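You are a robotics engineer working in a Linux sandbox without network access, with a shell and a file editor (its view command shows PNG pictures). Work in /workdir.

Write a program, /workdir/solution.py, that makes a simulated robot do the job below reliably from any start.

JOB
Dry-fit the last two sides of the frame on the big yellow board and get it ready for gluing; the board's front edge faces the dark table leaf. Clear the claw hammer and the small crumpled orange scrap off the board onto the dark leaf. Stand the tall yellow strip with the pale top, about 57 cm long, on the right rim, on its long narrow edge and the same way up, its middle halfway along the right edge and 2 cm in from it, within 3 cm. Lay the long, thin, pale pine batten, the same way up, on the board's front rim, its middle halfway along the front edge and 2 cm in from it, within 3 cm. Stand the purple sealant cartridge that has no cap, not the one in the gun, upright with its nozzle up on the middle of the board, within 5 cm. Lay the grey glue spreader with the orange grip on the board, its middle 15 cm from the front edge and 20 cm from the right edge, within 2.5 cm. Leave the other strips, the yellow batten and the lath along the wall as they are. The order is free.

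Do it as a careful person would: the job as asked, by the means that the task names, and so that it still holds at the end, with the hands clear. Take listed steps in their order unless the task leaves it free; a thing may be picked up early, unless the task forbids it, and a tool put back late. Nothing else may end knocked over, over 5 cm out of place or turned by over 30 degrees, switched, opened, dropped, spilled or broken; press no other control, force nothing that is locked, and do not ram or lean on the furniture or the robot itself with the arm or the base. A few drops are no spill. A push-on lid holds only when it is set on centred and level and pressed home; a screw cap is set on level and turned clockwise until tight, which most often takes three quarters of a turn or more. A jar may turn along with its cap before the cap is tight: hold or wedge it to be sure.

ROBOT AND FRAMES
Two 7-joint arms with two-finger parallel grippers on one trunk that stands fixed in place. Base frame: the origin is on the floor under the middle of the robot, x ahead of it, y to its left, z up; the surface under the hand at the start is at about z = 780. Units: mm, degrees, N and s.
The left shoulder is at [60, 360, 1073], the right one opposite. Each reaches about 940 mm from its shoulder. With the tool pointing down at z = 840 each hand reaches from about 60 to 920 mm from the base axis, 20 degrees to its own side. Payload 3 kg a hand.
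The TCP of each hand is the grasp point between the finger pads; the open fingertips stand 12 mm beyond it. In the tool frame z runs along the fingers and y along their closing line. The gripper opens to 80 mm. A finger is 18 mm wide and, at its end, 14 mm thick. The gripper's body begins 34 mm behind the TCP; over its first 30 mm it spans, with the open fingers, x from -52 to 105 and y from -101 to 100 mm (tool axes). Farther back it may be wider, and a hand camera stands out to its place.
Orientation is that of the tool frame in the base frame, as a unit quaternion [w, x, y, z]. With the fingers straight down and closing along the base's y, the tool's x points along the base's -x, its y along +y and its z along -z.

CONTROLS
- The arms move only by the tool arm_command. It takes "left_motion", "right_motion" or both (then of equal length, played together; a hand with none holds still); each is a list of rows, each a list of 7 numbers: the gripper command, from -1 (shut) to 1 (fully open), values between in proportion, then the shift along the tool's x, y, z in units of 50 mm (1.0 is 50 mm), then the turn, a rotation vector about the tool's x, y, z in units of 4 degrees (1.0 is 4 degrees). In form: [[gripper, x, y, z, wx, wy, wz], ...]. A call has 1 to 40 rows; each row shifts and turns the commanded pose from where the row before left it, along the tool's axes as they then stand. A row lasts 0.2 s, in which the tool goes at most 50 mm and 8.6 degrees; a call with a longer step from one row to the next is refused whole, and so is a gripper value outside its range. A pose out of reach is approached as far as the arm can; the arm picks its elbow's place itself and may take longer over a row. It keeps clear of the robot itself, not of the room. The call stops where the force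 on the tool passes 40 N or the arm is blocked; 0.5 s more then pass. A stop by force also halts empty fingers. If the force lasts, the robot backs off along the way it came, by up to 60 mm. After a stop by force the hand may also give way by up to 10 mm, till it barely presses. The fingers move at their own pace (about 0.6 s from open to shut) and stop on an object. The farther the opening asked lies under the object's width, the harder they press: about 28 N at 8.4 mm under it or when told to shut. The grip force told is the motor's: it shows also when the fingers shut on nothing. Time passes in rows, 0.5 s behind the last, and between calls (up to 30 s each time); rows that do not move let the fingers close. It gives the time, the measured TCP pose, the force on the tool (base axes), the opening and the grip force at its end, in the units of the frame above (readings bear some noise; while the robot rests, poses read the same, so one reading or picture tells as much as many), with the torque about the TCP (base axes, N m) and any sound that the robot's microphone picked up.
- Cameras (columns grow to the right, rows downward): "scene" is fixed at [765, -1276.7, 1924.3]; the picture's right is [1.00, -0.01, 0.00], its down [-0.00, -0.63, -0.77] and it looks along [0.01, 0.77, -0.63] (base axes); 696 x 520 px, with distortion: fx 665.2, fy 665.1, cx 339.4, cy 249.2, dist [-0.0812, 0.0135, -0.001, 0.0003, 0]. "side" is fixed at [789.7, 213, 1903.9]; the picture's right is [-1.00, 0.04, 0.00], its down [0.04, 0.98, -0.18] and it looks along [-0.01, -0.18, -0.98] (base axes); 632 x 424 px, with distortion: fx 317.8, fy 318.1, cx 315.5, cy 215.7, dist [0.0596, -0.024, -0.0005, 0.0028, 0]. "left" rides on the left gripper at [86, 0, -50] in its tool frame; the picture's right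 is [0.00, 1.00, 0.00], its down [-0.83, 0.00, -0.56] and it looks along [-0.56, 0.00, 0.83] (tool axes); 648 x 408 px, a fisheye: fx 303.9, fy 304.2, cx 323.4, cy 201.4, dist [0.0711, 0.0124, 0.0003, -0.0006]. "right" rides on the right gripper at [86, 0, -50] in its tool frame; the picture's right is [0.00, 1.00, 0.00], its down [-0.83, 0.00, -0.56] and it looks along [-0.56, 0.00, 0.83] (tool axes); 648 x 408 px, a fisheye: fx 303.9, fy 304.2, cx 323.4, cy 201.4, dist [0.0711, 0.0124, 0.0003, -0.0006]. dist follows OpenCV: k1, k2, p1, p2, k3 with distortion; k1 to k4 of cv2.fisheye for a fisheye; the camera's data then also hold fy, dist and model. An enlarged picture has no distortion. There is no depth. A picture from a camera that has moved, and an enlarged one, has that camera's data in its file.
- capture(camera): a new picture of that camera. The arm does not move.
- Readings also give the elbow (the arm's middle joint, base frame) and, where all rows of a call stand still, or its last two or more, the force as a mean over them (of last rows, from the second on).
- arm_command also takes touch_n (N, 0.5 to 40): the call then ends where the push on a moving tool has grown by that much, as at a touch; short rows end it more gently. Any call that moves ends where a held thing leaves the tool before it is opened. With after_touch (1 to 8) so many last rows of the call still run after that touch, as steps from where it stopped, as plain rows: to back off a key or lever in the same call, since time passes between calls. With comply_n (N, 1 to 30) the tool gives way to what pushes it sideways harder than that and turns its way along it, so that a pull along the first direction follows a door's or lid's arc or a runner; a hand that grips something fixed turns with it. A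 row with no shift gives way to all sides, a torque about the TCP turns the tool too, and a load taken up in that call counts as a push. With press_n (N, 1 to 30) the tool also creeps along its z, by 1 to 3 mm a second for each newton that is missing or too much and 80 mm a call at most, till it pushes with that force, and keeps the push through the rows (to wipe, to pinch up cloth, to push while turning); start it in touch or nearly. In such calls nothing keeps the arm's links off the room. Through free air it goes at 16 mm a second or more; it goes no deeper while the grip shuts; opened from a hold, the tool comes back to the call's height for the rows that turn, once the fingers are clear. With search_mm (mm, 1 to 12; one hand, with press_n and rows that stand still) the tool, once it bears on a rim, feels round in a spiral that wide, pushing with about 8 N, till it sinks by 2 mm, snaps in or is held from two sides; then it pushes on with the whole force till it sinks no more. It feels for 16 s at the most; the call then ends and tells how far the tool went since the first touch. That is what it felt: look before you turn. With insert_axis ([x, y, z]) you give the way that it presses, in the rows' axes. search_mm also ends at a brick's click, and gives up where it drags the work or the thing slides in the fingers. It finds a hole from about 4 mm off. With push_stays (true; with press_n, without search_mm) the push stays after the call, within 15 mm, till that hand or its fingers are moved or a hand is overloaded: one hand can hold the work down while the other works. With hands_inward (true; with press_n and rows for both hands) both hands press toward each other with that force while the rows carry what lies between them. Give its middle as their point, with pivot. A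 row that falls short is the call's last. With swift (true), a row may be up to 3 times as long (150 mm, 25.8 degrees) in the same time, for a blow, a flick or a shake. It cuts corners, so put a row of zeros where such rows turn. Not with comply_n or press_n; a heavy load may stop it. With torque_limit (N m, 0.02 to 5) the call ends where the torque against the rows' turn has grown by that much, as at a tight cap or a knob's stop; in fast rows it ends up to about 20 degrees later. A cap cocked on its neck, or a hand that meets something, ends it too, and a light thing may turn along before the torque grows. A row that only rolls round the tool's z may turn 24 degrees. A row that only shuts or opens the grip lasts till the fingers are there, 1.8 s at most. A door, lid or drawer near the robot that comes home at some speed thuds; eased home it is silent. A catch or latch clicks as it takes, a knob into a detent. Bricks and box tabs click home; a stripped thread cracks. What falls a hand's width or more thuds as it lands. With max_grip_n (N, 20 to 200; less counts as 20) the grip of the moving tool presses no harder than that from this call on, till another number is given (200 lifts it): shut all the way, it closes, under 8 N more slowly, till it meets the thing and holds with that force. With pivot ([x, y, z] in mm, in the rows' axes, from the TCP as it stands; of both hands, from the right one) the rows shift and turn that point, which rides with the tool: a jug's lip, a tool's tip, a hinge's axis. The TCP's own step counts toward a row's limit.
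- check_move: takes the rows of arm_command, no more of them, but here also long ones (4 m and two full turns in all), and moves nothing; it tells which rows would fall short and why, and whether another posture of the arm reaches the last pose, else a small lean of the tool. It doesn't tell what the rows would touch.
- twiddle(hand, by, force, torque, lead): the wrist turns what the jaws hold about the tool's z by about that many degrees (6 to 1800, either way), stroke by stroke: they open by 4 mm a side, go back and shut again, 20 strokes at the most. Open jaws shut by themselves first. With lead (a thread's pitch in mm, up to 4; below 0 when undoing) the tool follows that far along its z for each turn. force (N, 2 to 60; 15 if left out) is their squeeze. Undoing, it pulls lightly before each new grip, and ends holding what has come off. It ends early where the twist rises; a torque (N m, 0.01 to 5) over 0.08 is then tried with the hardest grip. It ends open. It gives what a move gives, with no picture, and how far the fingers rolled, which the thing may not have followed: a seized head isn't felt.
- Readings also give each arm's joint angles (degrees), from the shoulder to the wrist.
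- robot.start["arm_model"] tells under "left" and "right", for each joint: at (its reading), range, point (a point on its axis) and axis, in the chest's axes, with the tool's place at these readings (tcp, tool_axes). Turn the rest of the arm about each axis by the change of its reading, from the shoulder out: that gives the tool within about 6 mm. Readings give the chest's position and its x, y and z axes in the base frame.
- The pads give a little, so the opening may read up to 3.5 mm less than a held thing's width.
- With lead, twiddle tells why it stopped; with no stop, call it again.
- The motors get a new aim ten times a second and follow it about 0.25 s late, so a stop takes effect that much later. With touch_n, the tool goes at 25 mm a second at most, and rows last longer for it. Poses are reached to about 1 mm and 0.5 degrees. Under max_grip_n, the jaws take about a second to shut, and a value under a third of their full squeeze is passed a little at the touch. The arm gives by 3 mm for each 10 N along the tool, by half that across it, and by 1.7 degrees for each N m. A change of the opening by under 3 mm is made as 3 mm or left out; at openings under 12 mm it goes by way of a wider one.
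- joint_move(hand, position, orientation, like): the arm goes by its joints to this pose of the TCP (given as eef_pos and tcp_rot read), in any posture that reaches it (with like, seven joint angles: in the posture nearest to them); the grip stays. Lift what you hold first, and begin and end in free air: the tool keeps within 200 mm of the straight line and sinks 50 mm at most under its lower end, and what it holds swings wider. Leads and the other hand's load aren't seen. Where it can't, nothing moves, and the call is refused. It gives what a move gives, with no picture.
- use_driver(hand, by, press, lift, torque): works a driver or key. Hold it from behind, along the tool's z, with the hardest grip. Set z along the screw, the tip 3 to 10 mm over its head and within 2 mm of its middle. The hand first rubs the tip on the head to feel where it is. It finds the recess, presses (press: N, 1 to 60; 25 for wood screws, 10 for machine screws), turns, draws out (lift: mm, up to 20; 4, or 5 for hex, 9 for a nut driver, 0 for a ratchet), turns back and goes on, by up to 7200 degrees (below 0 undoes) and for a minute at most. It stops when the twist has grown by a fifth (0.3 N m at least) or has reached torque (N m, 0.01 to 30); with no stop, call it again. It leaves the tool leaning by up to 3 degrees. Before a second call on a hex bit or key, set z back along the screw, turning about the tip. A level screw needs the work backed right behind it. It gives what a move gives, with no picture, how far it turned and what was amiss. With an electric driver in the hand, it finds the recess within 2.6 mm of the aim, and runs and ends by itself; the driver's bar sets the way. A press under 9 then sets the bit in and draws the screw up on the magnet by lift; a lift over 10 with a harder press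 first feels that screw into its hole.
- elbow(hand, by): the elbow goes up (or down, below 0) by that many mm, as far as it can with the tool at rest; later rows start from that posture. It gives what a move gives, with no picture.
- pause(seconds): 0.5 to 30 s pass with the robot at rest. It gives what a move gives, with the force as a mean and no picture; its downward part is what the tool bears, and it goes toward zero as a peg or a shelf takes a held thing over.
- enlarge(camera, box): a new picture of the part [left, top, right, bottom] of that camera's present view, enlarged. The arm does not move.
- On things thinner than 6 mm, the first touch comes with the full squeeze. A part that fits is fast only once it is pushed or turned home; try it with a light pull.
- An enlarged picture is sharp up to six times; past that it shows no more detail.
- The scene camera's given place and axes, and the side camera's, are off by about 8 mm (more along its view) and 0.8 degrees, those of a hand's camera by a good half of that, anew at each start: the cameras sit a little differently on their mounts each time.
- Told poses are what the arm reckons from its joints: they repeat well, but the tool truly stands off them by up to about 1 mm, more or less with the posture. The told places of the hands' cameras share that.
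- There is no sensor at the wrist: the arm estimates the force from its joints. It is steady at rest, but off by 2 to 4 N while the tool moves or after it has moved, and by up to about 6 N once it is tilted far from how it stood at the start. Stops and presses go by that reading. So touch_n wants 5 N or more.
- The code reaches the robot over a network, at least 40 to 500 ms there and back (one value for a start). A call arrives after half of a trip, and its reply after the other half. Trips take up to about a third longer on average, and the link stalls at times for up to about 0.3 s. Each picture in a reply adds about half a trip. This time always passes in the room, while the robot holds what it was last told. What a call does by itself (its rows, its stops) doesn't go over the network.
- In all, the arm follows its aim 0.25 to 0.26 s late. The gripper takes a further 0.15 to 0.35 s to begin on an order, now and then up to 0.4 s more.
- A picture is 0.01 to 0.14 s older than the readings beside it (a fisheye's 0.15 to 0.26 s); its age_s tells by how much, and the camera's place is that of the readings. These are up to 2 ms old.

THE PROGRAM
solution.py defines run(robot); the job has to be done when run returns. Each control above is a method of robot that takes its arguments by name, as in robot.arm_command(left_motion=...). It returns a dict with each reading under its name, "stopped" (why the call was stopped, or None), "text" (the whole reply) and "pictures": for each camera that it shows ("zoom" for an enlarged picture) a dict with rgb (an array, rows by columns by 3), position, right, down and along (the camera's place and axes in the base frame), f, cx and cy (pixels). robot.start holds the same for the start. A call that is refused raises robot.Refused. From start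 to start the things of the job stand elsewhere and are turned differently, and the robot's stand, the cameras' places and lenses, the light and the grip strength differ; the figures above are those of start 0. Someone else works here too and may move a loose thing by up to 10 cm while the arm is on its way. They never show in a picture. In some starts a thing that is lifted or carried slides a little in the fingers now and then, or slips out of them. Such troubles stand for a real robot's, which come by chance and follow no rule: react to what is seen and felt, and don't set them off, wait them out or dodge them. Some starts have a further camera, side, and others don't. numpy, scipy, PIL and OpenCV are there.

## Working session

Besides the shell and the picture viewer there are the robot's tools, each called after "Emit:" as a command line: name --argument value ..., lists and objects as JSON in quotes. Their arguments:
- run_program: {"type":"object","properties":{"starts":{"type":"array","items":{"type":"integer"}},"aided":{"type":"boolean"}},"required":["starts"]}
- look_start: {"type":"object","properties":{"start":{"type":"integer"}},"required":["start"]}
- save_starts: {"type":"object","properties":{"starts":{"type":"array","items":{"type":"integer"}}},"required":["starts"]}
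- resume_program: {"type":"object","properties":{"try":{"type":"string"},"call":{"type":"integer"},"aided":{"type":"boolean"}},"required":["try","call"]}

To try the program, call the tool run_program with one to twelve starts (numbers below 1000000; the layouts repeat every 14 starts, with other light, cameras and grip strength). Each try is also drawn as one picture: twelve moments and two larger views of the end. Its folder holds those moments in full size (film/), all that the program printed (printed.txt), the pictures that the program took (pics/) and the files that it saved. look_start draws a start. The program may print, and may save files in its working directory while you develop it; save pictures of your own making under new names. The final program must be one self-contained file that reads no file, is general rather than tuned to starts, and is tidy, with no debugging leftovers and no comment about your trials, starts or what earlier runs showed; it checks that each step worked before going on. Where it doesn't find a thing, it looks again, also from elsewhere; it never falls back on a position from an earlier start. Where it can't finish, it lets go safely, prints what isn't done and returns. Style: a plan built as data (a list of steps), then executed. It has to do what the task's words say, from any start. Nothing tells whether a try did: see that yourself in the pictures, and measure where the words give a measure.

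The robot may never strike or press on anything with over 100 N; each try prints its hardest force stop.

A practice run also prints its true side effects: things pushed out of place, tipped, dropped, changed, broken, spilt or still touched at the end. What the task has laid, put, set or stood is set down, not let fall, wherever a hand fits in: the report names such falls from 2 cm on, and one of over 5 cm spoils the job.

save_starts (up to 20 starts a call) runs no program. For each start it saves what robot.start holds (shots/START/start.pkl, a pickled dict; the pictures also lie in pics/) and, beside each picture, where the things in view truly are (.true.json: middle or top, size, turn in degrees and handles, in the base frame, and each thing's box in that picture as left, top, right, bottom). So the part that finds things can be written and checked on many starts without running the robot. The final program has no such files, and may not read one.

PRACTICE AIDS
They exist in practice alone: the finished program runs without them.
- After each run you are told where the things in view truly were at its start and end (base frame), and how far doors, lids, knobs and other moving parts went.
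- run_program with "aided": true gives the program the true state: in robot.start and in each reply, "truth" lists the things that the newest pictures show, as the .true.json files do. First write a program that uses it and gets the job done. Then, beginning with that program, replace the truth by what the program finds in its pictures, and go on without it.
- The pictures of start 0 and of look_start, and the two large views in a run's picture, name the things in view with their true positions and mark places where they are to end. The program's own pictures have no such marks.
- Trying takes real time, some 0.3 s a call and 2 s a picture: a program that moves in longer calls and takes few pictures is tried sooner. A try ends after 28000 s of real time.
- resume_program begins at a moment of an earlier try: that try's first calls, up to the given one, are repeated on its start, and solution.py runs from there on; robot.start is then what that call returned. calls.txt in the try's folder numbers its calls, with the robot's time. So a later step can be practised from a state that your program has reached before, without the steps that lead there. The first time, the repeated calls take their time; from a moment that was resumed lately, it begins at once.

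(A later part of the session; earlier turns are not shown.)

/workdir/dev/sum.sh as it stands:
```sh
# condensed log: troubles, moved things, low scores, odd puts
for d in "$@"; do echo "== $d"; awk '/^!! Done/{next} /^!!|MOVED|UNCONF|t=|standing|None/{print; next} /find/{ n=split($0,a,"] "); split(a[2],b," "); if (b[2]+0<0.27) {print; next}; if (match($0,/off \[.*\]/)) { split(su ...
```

Emit:
run_program --starts '[106,107,108,109]'

```text
start 106: the program ran to its end; ended at 534 s after 217 calls; force stops 0; side effects: none; picture: runs/015_start106/film.png
truly, at the start (base frame, mm): claw hammer middle [733.0, 117.0, 798.0], turned -129.0 degrees; dark table leaf top [379.0, 250.0, 780.0], turned -90.0 degrees; creased film scrap middle [895.0, 210.0, 789.0], its own corners [[875.0, 223.0, 784.0], [889.0, 187.0, 784.0], [915.0, 197.0, 784.0], [902.0, 233.0, 784.0]], 82% lying open; yellow frame strip middle [849.0, 258.0, 810.0], turned 176.0 degrees; right rim strip on the yellow board top [822.0, -168.0, 784.0], turned -90.0 degrees; thin pine batten middle [859.0, -3.0, 797.0], turned -157.0 degrees; front rim on the yellow board top [583.0, 210.0, 784.0], turned -90.0 degrees; sealant cartridge middle [805.0, -223.0, 803.0], turned -94.0 degrees; yellow board top [823.0, 210.0, 784.0], turned -90.0 degrees; plastic glue spreader middle [476.0, -154.0, 787.0], turned 95.0 degrees; red nozzle cap middle [566.0, -374.0, 808.0], turned -180.0 degrees; yellow board middle [823.0, 210.0, 782.0], turned -90.0 degrees; washer middle [825.0, -335.0, 827.0], turned -90.0 degrees; washer middle [849.0, -305.0, 827.0], turned -90.0 degrees; nut middle [835.0, -380.0, 830.0], turned -70.0 degrees
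truly, at the end (base frame, mm): claw hammer middle [377.0, 422.0, 794.0], turned -91.0 degrees; dark table leaf top [379.0, 250.0, 780.0], turned -90.0 degrees; creased film scrap middle [382.0, 690.0, 786.0], its own corners [[379.0, 675.0, 780.0], [385.0, 677.0, 780.0], [385.0, 704.0, 780.0], [379.0, 703.0, 780.0]], 22% lying open; yellow frame strip middle [816.0, -166.0, 804.0], turned 0.0 degrees; right rim strip on the yellow board top [822.0, -168.0, 784.0], turned -90.0 degrees; thin pine batten middle [693.0, 244.0, 791.0], turned -76.0 degrees; front rim on the yellow board top [583.0, 210.0, 784.0], turned -90.0 degrees; sealant cartridge middle [825.0, 208.0, 941.0], turned 49.0 degrees; yellow board top [823.0, 210.0, 784.0], turned -90.0 degrees; plastic glue spreader middle [790.0, 39.0, 791.0], turned 104.0 degrees; gun trigger middle [501.0, -700.0, 800.0], turned to -0.0 degrees (shut 0.0, open 26.0); caulking gun middle [517.0, -618.0, 802.0], turned 90.0 degrees; loaded sealant cartridge middle [567.0, -526.0, 808.0], turned -180.0 degrees; gun push rod middle [567.0, -750.0, 809.0], slid to 0.0 (shut -40.0, open 150.0); gun release tab middle [582.0, -758.0, 811.0], turned to -0.0 degrees (shut 0.0, open 18.0); short chipboard strip middle [653.0, 623.0, 808.0], turned 180.0 degrees
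truly, parts that move: gun trigger turns from 0 (shut) to 26 (open) degrees: -0 at the start, -0 to -0 on the way, -0 at the end; gun push rod slides from -40 (shut) to 150 (open) mm: 0 at the start, 0 to 0 on the way, 0 at the end; gun release tab turns from 0 (shut) to 18 (open) degrees: -0 at the start, -0 to -0 on the way, -0 at the end; desk stand drawer slides from 0 (shut) to 100 (open) mm: 0 at the start, 0 to 0 on the way, 0 at the end; left clip handle turns from 0 (shut) to 142 (open) degrees: 0 at the start, 0 to 0 on the way, 0 at the end; right clip handle turns from 0 (shut) to 142 (open) degrees: 0 at the start, 0 to 0 on the way, 0 at the end

start 107: the program ran to its end; ended at 503 s after 199 calls; force stops 0; side effects: none; picture: runs/015_start107/film.png
truly, at the start (base frame, mm): claw hammer middle [683.0, 117.0, 798.0], turned -129.0 degrees; dark table leaf top [329.0, 250.0, 780.0], turned -90.0 degrees; creased film scrap middle [845.0, 210.0, 789.0], its own corners [[825.0, 223.0, 784.0], [839.0, 187.0, 784.0], [865.0, 197.0, 784.0], [852.0, 233.0, 784.0]], 82% lying open; yellow frame strip middle [799.0, 258.0, 810.0], turned 176.0 degrees; right rim strip on the yellow board top [772.0, -168.0, 784.0], turned -90.0 degrees; thin pine batten middle [809.0, -3.0, 797.0], turned -157.0 degrees; front rim on the yellow board top [533.0, 210.0, 784.0], turned -90.0 degrees; sealant cartridge middle [755.0, -223.0, 803.0], turned -94.0 degrees; yellow board top [773.0, 210.0, 784.0], turned -90.0 degrees; plastic glue spreader middle [454.0, -281.0, 787.0], turned -67.0 degrees; red nozzle cap middle [516.0, -374.0, 808.0], turned -180.0 degrees; washer middle [775.0, -335.0, 827.0], turned -90.0 degrees; washer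 middle [799.0, -305.0, 827.0], turned -90.0 degrees; nut middle [785.0, -380.0, 830.0], turned -70.0 degrees; desk stand drawer middle [800.0, -352.0, 798.0], slid to 0.0 (shut 0.0, open 100.0); yellow board middle [773.0, 210.0, 782.0], turned -90.0 degrees
truly, at the end (base frame, mm): claw hammer middle [330.0, 425.0, 794.0], turned -91.0 degrees; dark table leaf top [329.0, 250.0, 780.0], turned -90.0 degrees; creased film scrap middle [337.0, 688.0, 786.0], its own corners [[341.0, 673.0, 780.0], [346.0, 679.0, 780.0], [333.0, 703.0, 780.0], [328.0, 698.0, 780.0]], 18% lying open; yellow frame strip middle [770.0, -166.0, 804.0], turned 0.0 degrees; right rim strip on the yellow board top [772.0, -168.0, 784.0], turned -90.0 degrees; thin pine batten middle [639.0, 239.0, 791.0], turned -75.0 degrees; front rim on the yellow board top [533.0, 210.0, 784.0], turned -90.0 degrees; sealant cartridge middle [777.0, 206.0, 941.0], turned 48.0 degrees; yellow board top [773.0, 210.0, 784.0], turned -90.0 degrees; plastic glue spreader middle [736.0, 31.0, 791.0], turned -75.0 degrees; gun trigger middle [451.0, -700.0, 800.0], turned to -0.0 degrees (shut 0.0, open 26.0); caulking gun middle [467.0, -618.0, 802.0], turned 90.0 degrees; loaded sealant cartridge middle [517.0, -526.0, 808.0], turned -180.0 degrees; gun push rod middle [517.0, -750.0, 809.0], slid to 0.0 (shut -40.0, open 150.0); gun release tab middle [532.0, -758.0, 811.0], turned to -0.0 degrees (shut 0.0, open 18.0); short chipboard strip middle [603.0, 623.0, 808.0], turned 180.0 degrees
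truly, parts that move: desk stand drawer slides from 0 (shut) to 100 (open) mm: 0 at the start, 0 to 0 on the way, 0 at the end; gun trigger turns from 0 (shut) to 26 (open) degrees: -0 at the start, -0 to -0 on the way, -0 at the end; gun push rod slides from -40 (shut) to 150 (open) mm: 0 at the start, 0 to 0 on the way, 0 at the end; gun release tab turns from 0 (shut) to 18 (open) degrees: -0 at the start, -0 to -0 on the way, -0 at the end; left clip handle turns from 0 (shut) to 142 (open) degrees: 0 at the start, 0 to 0 on the way, 0 at the end; right clip handle turns from 0 (shut) to 142 (open) degrees: 0 at the start, 0 to 0 on the way, 0 at the end; first started nail slides from 0 (shut) to 21 (open) mm: 0 at the start, 0 to 0 on the way, 0 at the end

start 108: the program ran to its end; ended at 620 s after 231 calls; force stops 0; side effects: none; picture: runs/015_start108/film.png
truly, at the start (base frame, mm): claw hammer middle [683.0, 67.0, 798.0], turned -129.0 degrees; dark table leaf top [329.0, 200.0, 780.0], turned -90.0 degrees; creased film scrap middle [845.0, 160.0, 789.0], its own corners [[825.0, 173.0, 784.0], [838.0, 137.0, 784.0], [865.0, 147.0, 784.0], [852.0, 183.0, 784.0]], 82% lying open; yellow frame strip middle [799.0, 208.0, 810.0], turned 176.0 degrees; right rim strip on the yellow board top [772.0, -218.0, 784.0], turned -90.0 degrees; thin pine batten middle [809.0, -53.0, 797.0], turned -157.0 degrees; front rim on the yellow board top [533.0, 160.0, 784.0], turned -90.0 degrees; sealant cartridge middle [755.0, -273.0, 803.0], turned -94.0 degrees; yellow board top [773.0, 160.0, 784.0], turned -90.0 degrees; plastic glue spreader middle [429.0, -102.0, 787.0], turned -81.0 degrees; washer middle [799.0, -355.0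, 827.0], turned -90.0 degrees; washer middle [775.0, -385.0, 827.0], turned -90.0 degrees; red nozzle cap middle [516.0, -424.0, 808.0], turned -180.0 degrees; nut middle [785.0, -430.0, 830.0], turned -70.0 degrees; left clip handle middle [881.0, -414.0, 872.0], turned to 0.0 degrees (shut 0.0, open 142.0); desk stand drawer middle [800.0, -402.0, 798.0], slid to 0.0 (shut 0.0, open 100.0)
truly, at the end (base frame, mm): claw hammer middle [330.0, 423.0, 794.0], turned -91.0 degrees; dark table leaf top [329.0, 200.0, 780.0], turned -90.0 degrees; creased film scrap middle [336.0, 690.0, 786.0], its own corners [[340.0, 675.0, 780.0], [345.0, 681.0, 780.0], [330.0, 704.0, 780.0], [326.0, 700.0, 781.0]], 19% lying open; yellow frame strip middle [767.0, -217.0, 804.0], turned 0.0 degrees; right rim strip on the yellow board top [773.0, -218.0, 784.0], turned -90.0 degrees; thin pine batten middle [662.0, 208.0, 791.0], turned -78.0 degrees; front rim on the yellow board top [533.0, 160.0, 784.0], turned -90.0 degrees; sealant cartridge middle [775.0, 158.0, 941.0], turned 54.0 degrees; yellow board top [773.0, 160.0, 784.0], turned -90.0 degrees; plastic glue spreader middle [750.0, -10.0, 791.0], turned -78.0 degrees; caulking gun middle [467.0, -668.0, 802.0], turned 90.0 degrees; gun trigger middle [451.0, -750.0, 800.0], turned to -0.0 degrees (shut 0.0, open 26.0); loaded sealant cartridge middle [517.0, -576.0, 808.0], turned -180.0 degrees; gun push rod middle [517.0, -800.0, 809.0], slid to 0.0 (shut -40.0, open 150.0); gun release tab middle [532.0, -808.0, 811.0], turned to -0.0 degrees (shut 0.0, open 18.0); short chipboard strip middle [603.0, 573.0, 808.0], turned 180.0 degrees
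truly, parts that move: left clip handle turns from 0 (shut) to 142 (open) degrees: 0 at the start, 0 to 0 on the way, 0 at the end; desk stand drawer slides from 0 (shut) to 100 (open) mm: 0 at the start, 0 to 0 on the way, 0 at the end; gun trigger turns from 0 (shut) to 26 (open) degrees: -0 at the start, -0 to -0 on the way, -0 at the end; gun push rod slides from -40 (shut) to 150 (open) mm: 0 at the start, 0 to 0 on the way, 0 at the end; gun release tab turns from 0 (shut) to 18 (open) degrees: -0 at the start, -0 to -0 on the way, -0 at the end; right clip handle turns from 0 (shut) to 142 (open) degrees: 0 at the start, 0 to 0 on the way, 0 at the end

start 109: the program ran to its end; ended at 499 s after 194 calls; force stops 0; side effects: none; picture: runs/015_start109/film.png
truly, at the start (base frame, mm): claw hammer middle [683.0, 167.0, 798.0], turned -129.0 degrees; dark table leaf top [329.0, 300.0, 780.0], turned -90.0 degrees; creased film scrap middle [845.0, 260.0, 789.0], its own corners [[825.0, 273.0, 784.0], [839.0, 237.0, 784.0], [865.0, 247.0, 784.0], [852.0, 283.0, 784.0]], 82% lying open; yellow frame strip middle [799.0, 308.0, 810.0], turned 176.0 degrees; right rim strip on the yellow board top [772.0, -118.0, 784.0], turned -90.0 degrees; thin pine batten middle [809.0, 47.0, 797.0], turned -157.0 degrees; front rim on the yellow board top [533.0, 260.0, 784.0], turned -90.0 degrees; sealant cartridge middle [755.0, -173.0, 803.0], turned -94.0 degrees; yellow board top [773.0, 260.0, 784.0], turned -90.0 degrees; plastic glue spreader middle [417.0, -75.0, 787.0], turned -44.0 degrees; red nozzle cap middle [516.0, -324.0, 808.0], turned -180.0 degrees; washer middle [775.0, -285.0, 827.0], turned -90.0 degrees; washer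 middle [799.0, -255.0, 827.0], turned -90.0 degrees; yellow board middle [773.0, 260.0, 782.0], turned -90.0 degrees; short chipboard strip middle [603.0, 673.0, 808.0], turned 180.0 degrees; nut middle [785.0, -330.0, 830.0], turned -70.0 degrees
truly, at the end (base frame, mm): claw hammer middle [323.0, 426.0, 794.0], turned -89.0 degrees; dark table leaf top [329.0, 300.0, 780.0], turned -90.0 degrees; creased film scrap middle [328.0, 686.0, 786.0], its own corners [[319.0, 675.0, 780.0], [324.0, 673.0, 780.0], [337.0, 698.0, 780.0], [332.0, 700.0, 780.0]], 17% lying open; yellow frame strip middle [766.0, -115.0, 804.0], turned 0.0 degrees; right rim strip on the yellow board top [772.0, -118.0, 784.0], turned -90.0 degrees; thin pine batten middle [638.0, 285.0, 791.0], turned -70.0 degrees; front rim on the yellow board top [533.0, 260.0, 784.0], turned -90.0 degrees; sealant cartridge middle [773.0, 262.0, 941.0], turned 52.0 degrees; yellow board top [773.0, 260.0, 784.0], turned -90.0 degrees; plastic glue spreader middle [749.0, 93.0, 791.0], turned 25.0 degrees; gun trigger middle [451.0, -650.0, 800.0], turned to -0.0 degrees (shut 0.0, open 26.0); caulking gun middle [467.0, -568.0, 802.0], turned 90.0 degrees; gun push rod middle [517.0, -700.0, 809.0], slid to 0.0 (shut -40.0, open 150.0); gun release tab middle [532.0, -708.0, 811.0], turned to -0.0 degrees (shut 0.0, open 18.0); loaded sealant cartridge middle [517.0, -476.0, 808.0], turned -180.0 degrees; short chipboard strip middle [603.0, 673.0, 808.0], turned 180.0 degrees
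truly, parts that move: gun trigger turns from 0 (shut) to 26 (open) degrees: -0 at the start, -0 to -0 on the way, -0 at the end; gun push rod slides from -40 (shut) to 150 (open) mm: 0 at the start, 0 to 0 on the way, 0 at the end; gun release tab turns from 0 (shut) to 18 (open) degrees: -0 at the start, -0 to -0 on the way, -0 at the end; fourth started nail slides from 0 (shut) to 21 (open) mm: 0 at the start, 0 to 0 on the way, 0 at the end; desk stand drawer slides from 0 (shut) to 100 (open) mm: 0 at the start, 0 to 0 on the way, 0 at the end; left clip handle turns from 0 (shut) to 142 (open) degrees: 0 at the start, 0 to 0 on the way, 0 at the end; right clip handle turns from 0 (shut) to 142 (open) degrees: 0 at the start, 0 to 0 on the way, 0 at the end; third started nail slides from 0 (shut) to 21 (open) mm: 0 at the start, 0 to 0 on the way, 0 at the end
```

```bash
cd /workdir; cut -c1-170 runs/015_start106/log.txt
```

```text
board [822, 210, -1.5] [823, 210, -0.2] -314.5 {'left': [-2.7, 0.7, -4.8, -0.1, -0.1, 0.0], 'right': [1.4, 4.3, 8.2, -0.2, -0.4, 0.1]}
  find strip [2, 3, 4, 5] l 0.69 [29, 49, 175.8] 
  find batten [2, 3, 4, 5] l 1.09 [32, -218, 22.6] 
  find hammer [2, 3, 4, 5] l 1.28 [-84, -95, -129.7] 
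  find cartridge [2, 3, 4, 5] l 0.75 [35, -434, 175.8] 
  find spreader [2, 3, 4, 5] l 1.57 [-348, -364, 95.0] 
  find scrap [2, 3, 4, 5] l 1.14 [68, 0, -152.8] 
clear the hammer onto the leaf 30.9
  find hammer [6] r 0.57 [-86, -96, -128.5] off [2, 0, 1.2]
  still hammer 7 0.54 [3, -1, -1.5] 
  carry 0.9 right [679, 48, 799, 51, 0] 3 10 [380, 333, 795, 90, 0]
    picked dz 0.9 w 23.8 33.8
    put dz 1.1 w 23.8
  find hammer [8] l 0.33 [-454, 213, -90.0] off [-3, -11, 0.0]
take the cartridge away from the right rim 99.1
  find cartridge [9] r 0.39 [33, -435, 176.0] off [2, 1, 0.2]
  still cartridge 10 0.36 [-25, -1, 0.5] 
  carry 0 right [769, -218, 807, -4, 0] 2 3 [684, -212, 807, -4, 0]
    picked dz -0.1 w 45.4 34.2
    put dz 0.3 w 45.4
  find cartridge [11] r 0.44 [-51, -427, 176.0] off [0, -2, 0.0]
  still cartridge 12 0.32 [-1, 1, 0.0] 
  carry 1.5 right [740, -215, 807, -4, 0] 2 40 [380, 71, 807, 90, 0]
    picked dz 0.3 w 45.4 34.3
    put dz 0.9 w 45.4
  find cartridge [13] l 0.56 [-444, -109, -90.0] off [-1, -1, 0.0]
set the strip aside, so that it and the batten need not cross 171.8
  find strip [14] l 0.41 [30, 46, 175.7] off [-1, 3, -0.1]
  still strip 15 0.25 [-48, -3, -0.5] MOVED
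  find strip [16] l 0.44 [30, 46, 175.7] off [0, 0, 0.0]
  still strip 17 0.26 [-48, -5, 0.0] MOVED
  carry 2.5 left [838, 257, 812, -4, 0] 2 10 [841, 456, 812, -30, 0]
    picked dz 0.6 w 13.0 33.2
    put dz -5.3 w 13.0
  find strip [18] l 0.42 [27, 237, 149.4] off [2, 2, -0.6]
clear the scrap onto the leaf 215.2
  find scrap [19] l 0.55 [69, 0, 26.3] off [-1, 1, -0.9]
  find scrap [20] l 0.57 [72, 0, -161.2] off [3, -2, -7.5]
  carry 5.4 left [895, 210, 800, -154, -25] 2 10 [382, 691, 796, -90, -25]
    picked dz -0.6 w 1.7 34.4
    put dz 0.1 w 1.7
  find scrap [21] l 0.42 [-441, 477, -92.7] off [-3, -2, -2.7]
lay the batten on the front rim 245.7
  find batten [22] l 0.58 [37, -216, 22.8] off [5, 0, 0.2]
  still batten 23 0.35 [0, 3, 0.0] 
  carry 6.1 right [766, -41, 798, 23, 0] 2 10 [583, 111, 798, 90, 0]
    picked dz -0.3 w 14.5 34.0
    put dz -1.8 w 14.5
  find batten [24] l 0.63 [-238, -2, 90.0] off [-2, -1, 0.0]
stand the strip on the right rim 302.4
  find strip [25] l 0.44 [27, 236, 149.2] off [0, 1, -0.2]
  still strip 26 0.21 [0, -5, 0.0] 
  carry 2.5 left [840, 458, 812, -31, 0] 2 10 [727, 115, 812, -105, 0]
    picked dz -0.9 w 13.0 34.3
    put dz -1.0 w 13.0
  find strip [27] l 0.56 [-100, -110, 74.7] off [0, 0, -0.3]
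  still strip 28 0.42 [7, 0, 0.0] 
  carry 3.4 right [715, 71, 812, 74, 0] 2 10 [792, -166, 812, 0, 0]
    picked dz 0.3 w 13.0 33.9
    put dz 0.6 w 13.0
  find strip [29] r 0.41 [11, -375, 0.4] off [11, 2, 0.4]
lay the spreader on the board 378.4
  find spreader [30] r 0.57 [-347, -365, 95.0] off [-1, -1, 0.0]
  find spreader [31] l 0.58 [-345, -361, 96.7] off [4, -2, 1.7]
  carry 2.2 left [453, -152, 796, -85, 15] 2 40 [687, 10, 800, -90, 15]
    picked dz 0.8 w 21.1 33.8
    put dz 0.8 w 21.4
  find spreader [32] l 0.52 [-113, -208, 90.0] off [-8, 2, 0.0]
stand the cartridge on the middle of the board 419.1
clear the scrap onto the leaf 419.1
  find scrap [33] l 0.41 [-441, 477, 86.8] off [-1, 0, -0.4]
clear the hammer onto the leaf 424.4
  find hammer [34] l 0.28 [-454, 213, -90.0] off [0, 0, 0.0]
lay the batten on the front rim 428.6
  find batten [35] l 0.63 [-239, -2, 90.0] off [0, 1, 0.0]
stand the strip on the right rim 432.1
  find strip [36] r 0.30 [34, -383, 2.5] off [23, -8, 2.2]
  still strip 37 0.19 [0, -1, 0.0] 
  carry 2.6 right [855, -174, 812, 182, -10] 2 10 [822, -166, 812, 180, -10]
    picked dz -0.3 w 13.0 34.0
    put dz -0.6 w 13.0
  find strip [38] r 0.40 [1, -375, 0.0] off [1, 1, 0.0]
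lay the spreader on the board 482.2
  find spreader [39] r 0.52 [-114, -206, 90.0] off [3, 1, 0.0]
  find cartridge [40] l 0.55 [-444, -109, -90.0] off [0, 0, 0.0]
  still cartridge 41 0.50 [10, 2, 0.0] 
  carry 0.8 left [381, 72, 807, -90, 0] 8 14 [821, 213, 924, -56, 90]
    picked dz 0.9 w 45.4 34.2
    put dz -3.4 w 45.4
  standing 42 True
!! Done: clear the hammer onto the leaf.
!! Done: take the cartridge away from the right rim.
!! Done: set the strip aside, so that it and the batten need not cross.
!! Done: clear the scrap onto the leaf.
!! Done: lay the batten on the front rim.
!! Done: stand the strip on the right rim.
!! Done: lay the spreader on the board.
!! Done: stand the cartridge on the middle of the board.
```

View /workdir/runs/015_start106/film.png

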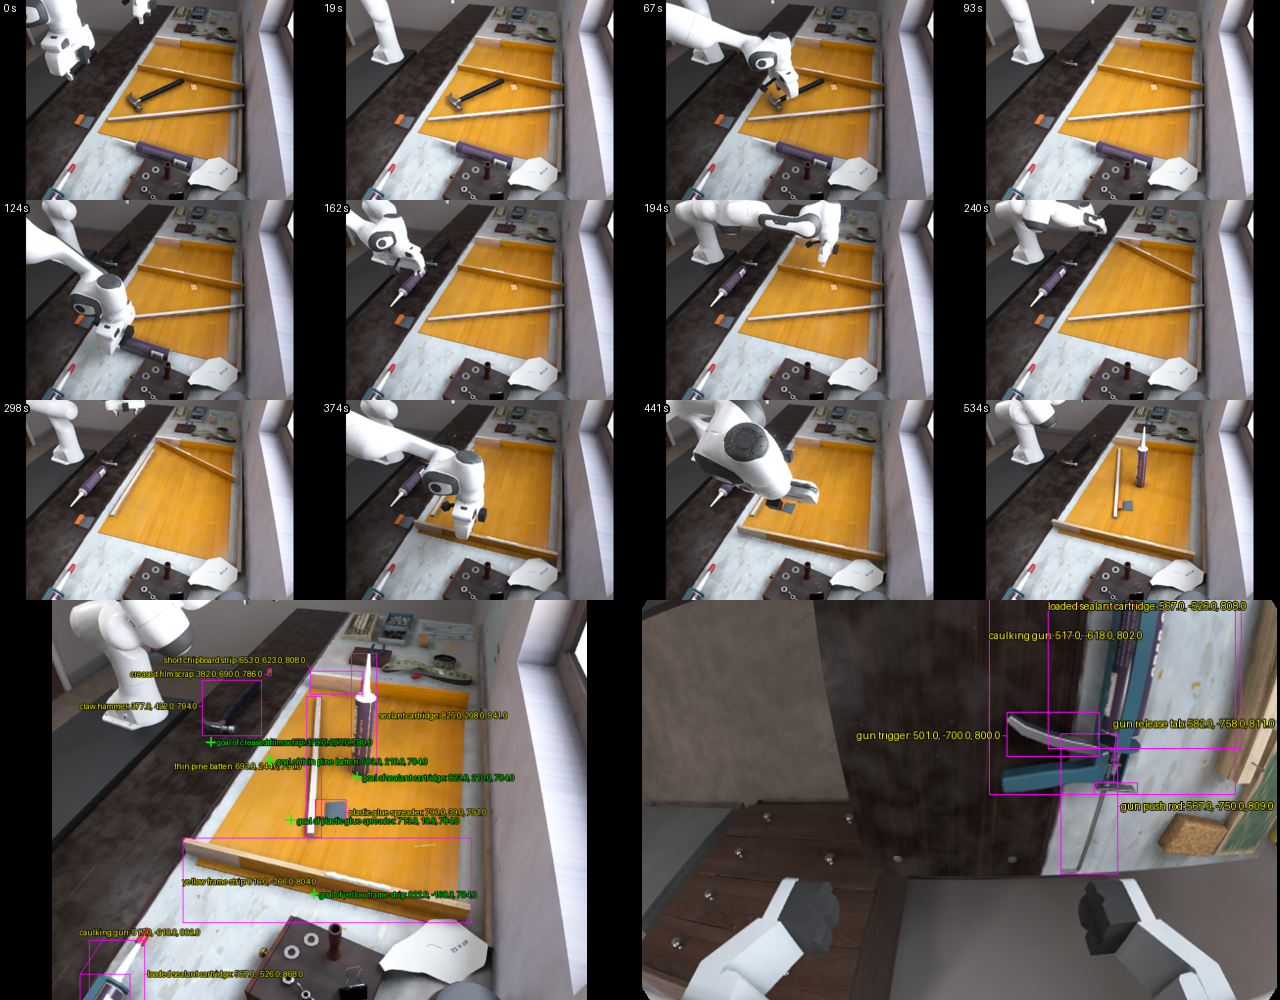

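```bash
cd /workdir/dev; cat pv.py; python pv.py 015_start106 1 29 30 31 32 35 36; sh sum.sh 015_start107 015_start108 015_start109
```

```text
import sys,pickle,numpy as np,cv2
sys.path.insert(0,'/workdir/dev'); from sheet import sheet
P=pickle.load(open('/workdir/runs/%s/seen.pkl'%sys.argv[1],'rb'))[0]; ims=[]
for i in map(int,sys.argv[3:]):
    im=np.ascontiguousarray(P[i]['rgb'][...,::-1]); cv2.putText(im,str(i),(5,20),0,.7,(0,255,0),2); ims.append(im)
sheet(ims,2 if len(ims)<=4 else 3,'/tmp/a.png',float(sys.argv[2]))
== 015_start107
    put dz -6.5 w 12.8
  standing 38 True
== 015_start108
  still strip 17 0.23 [-36, -3, 0.0] MOVED
  still strip 19 0.23 [-40, -4, 0.0] MOVED
  find scrap [22] l 0.57 [74, 2, -165.4] off [3, -2, -12.2]
    put dz 10.6 w 12.8
    put dz 11.0 w 12.8
  find strip [31] r 0.45 [17, -376, 0.4] off [17, 0, 0.4]
    put dz 9.9 w 12.8
  standing 44 True
== 015_start109
    put dz -7.9 w 12.9
  standing 38 True
```

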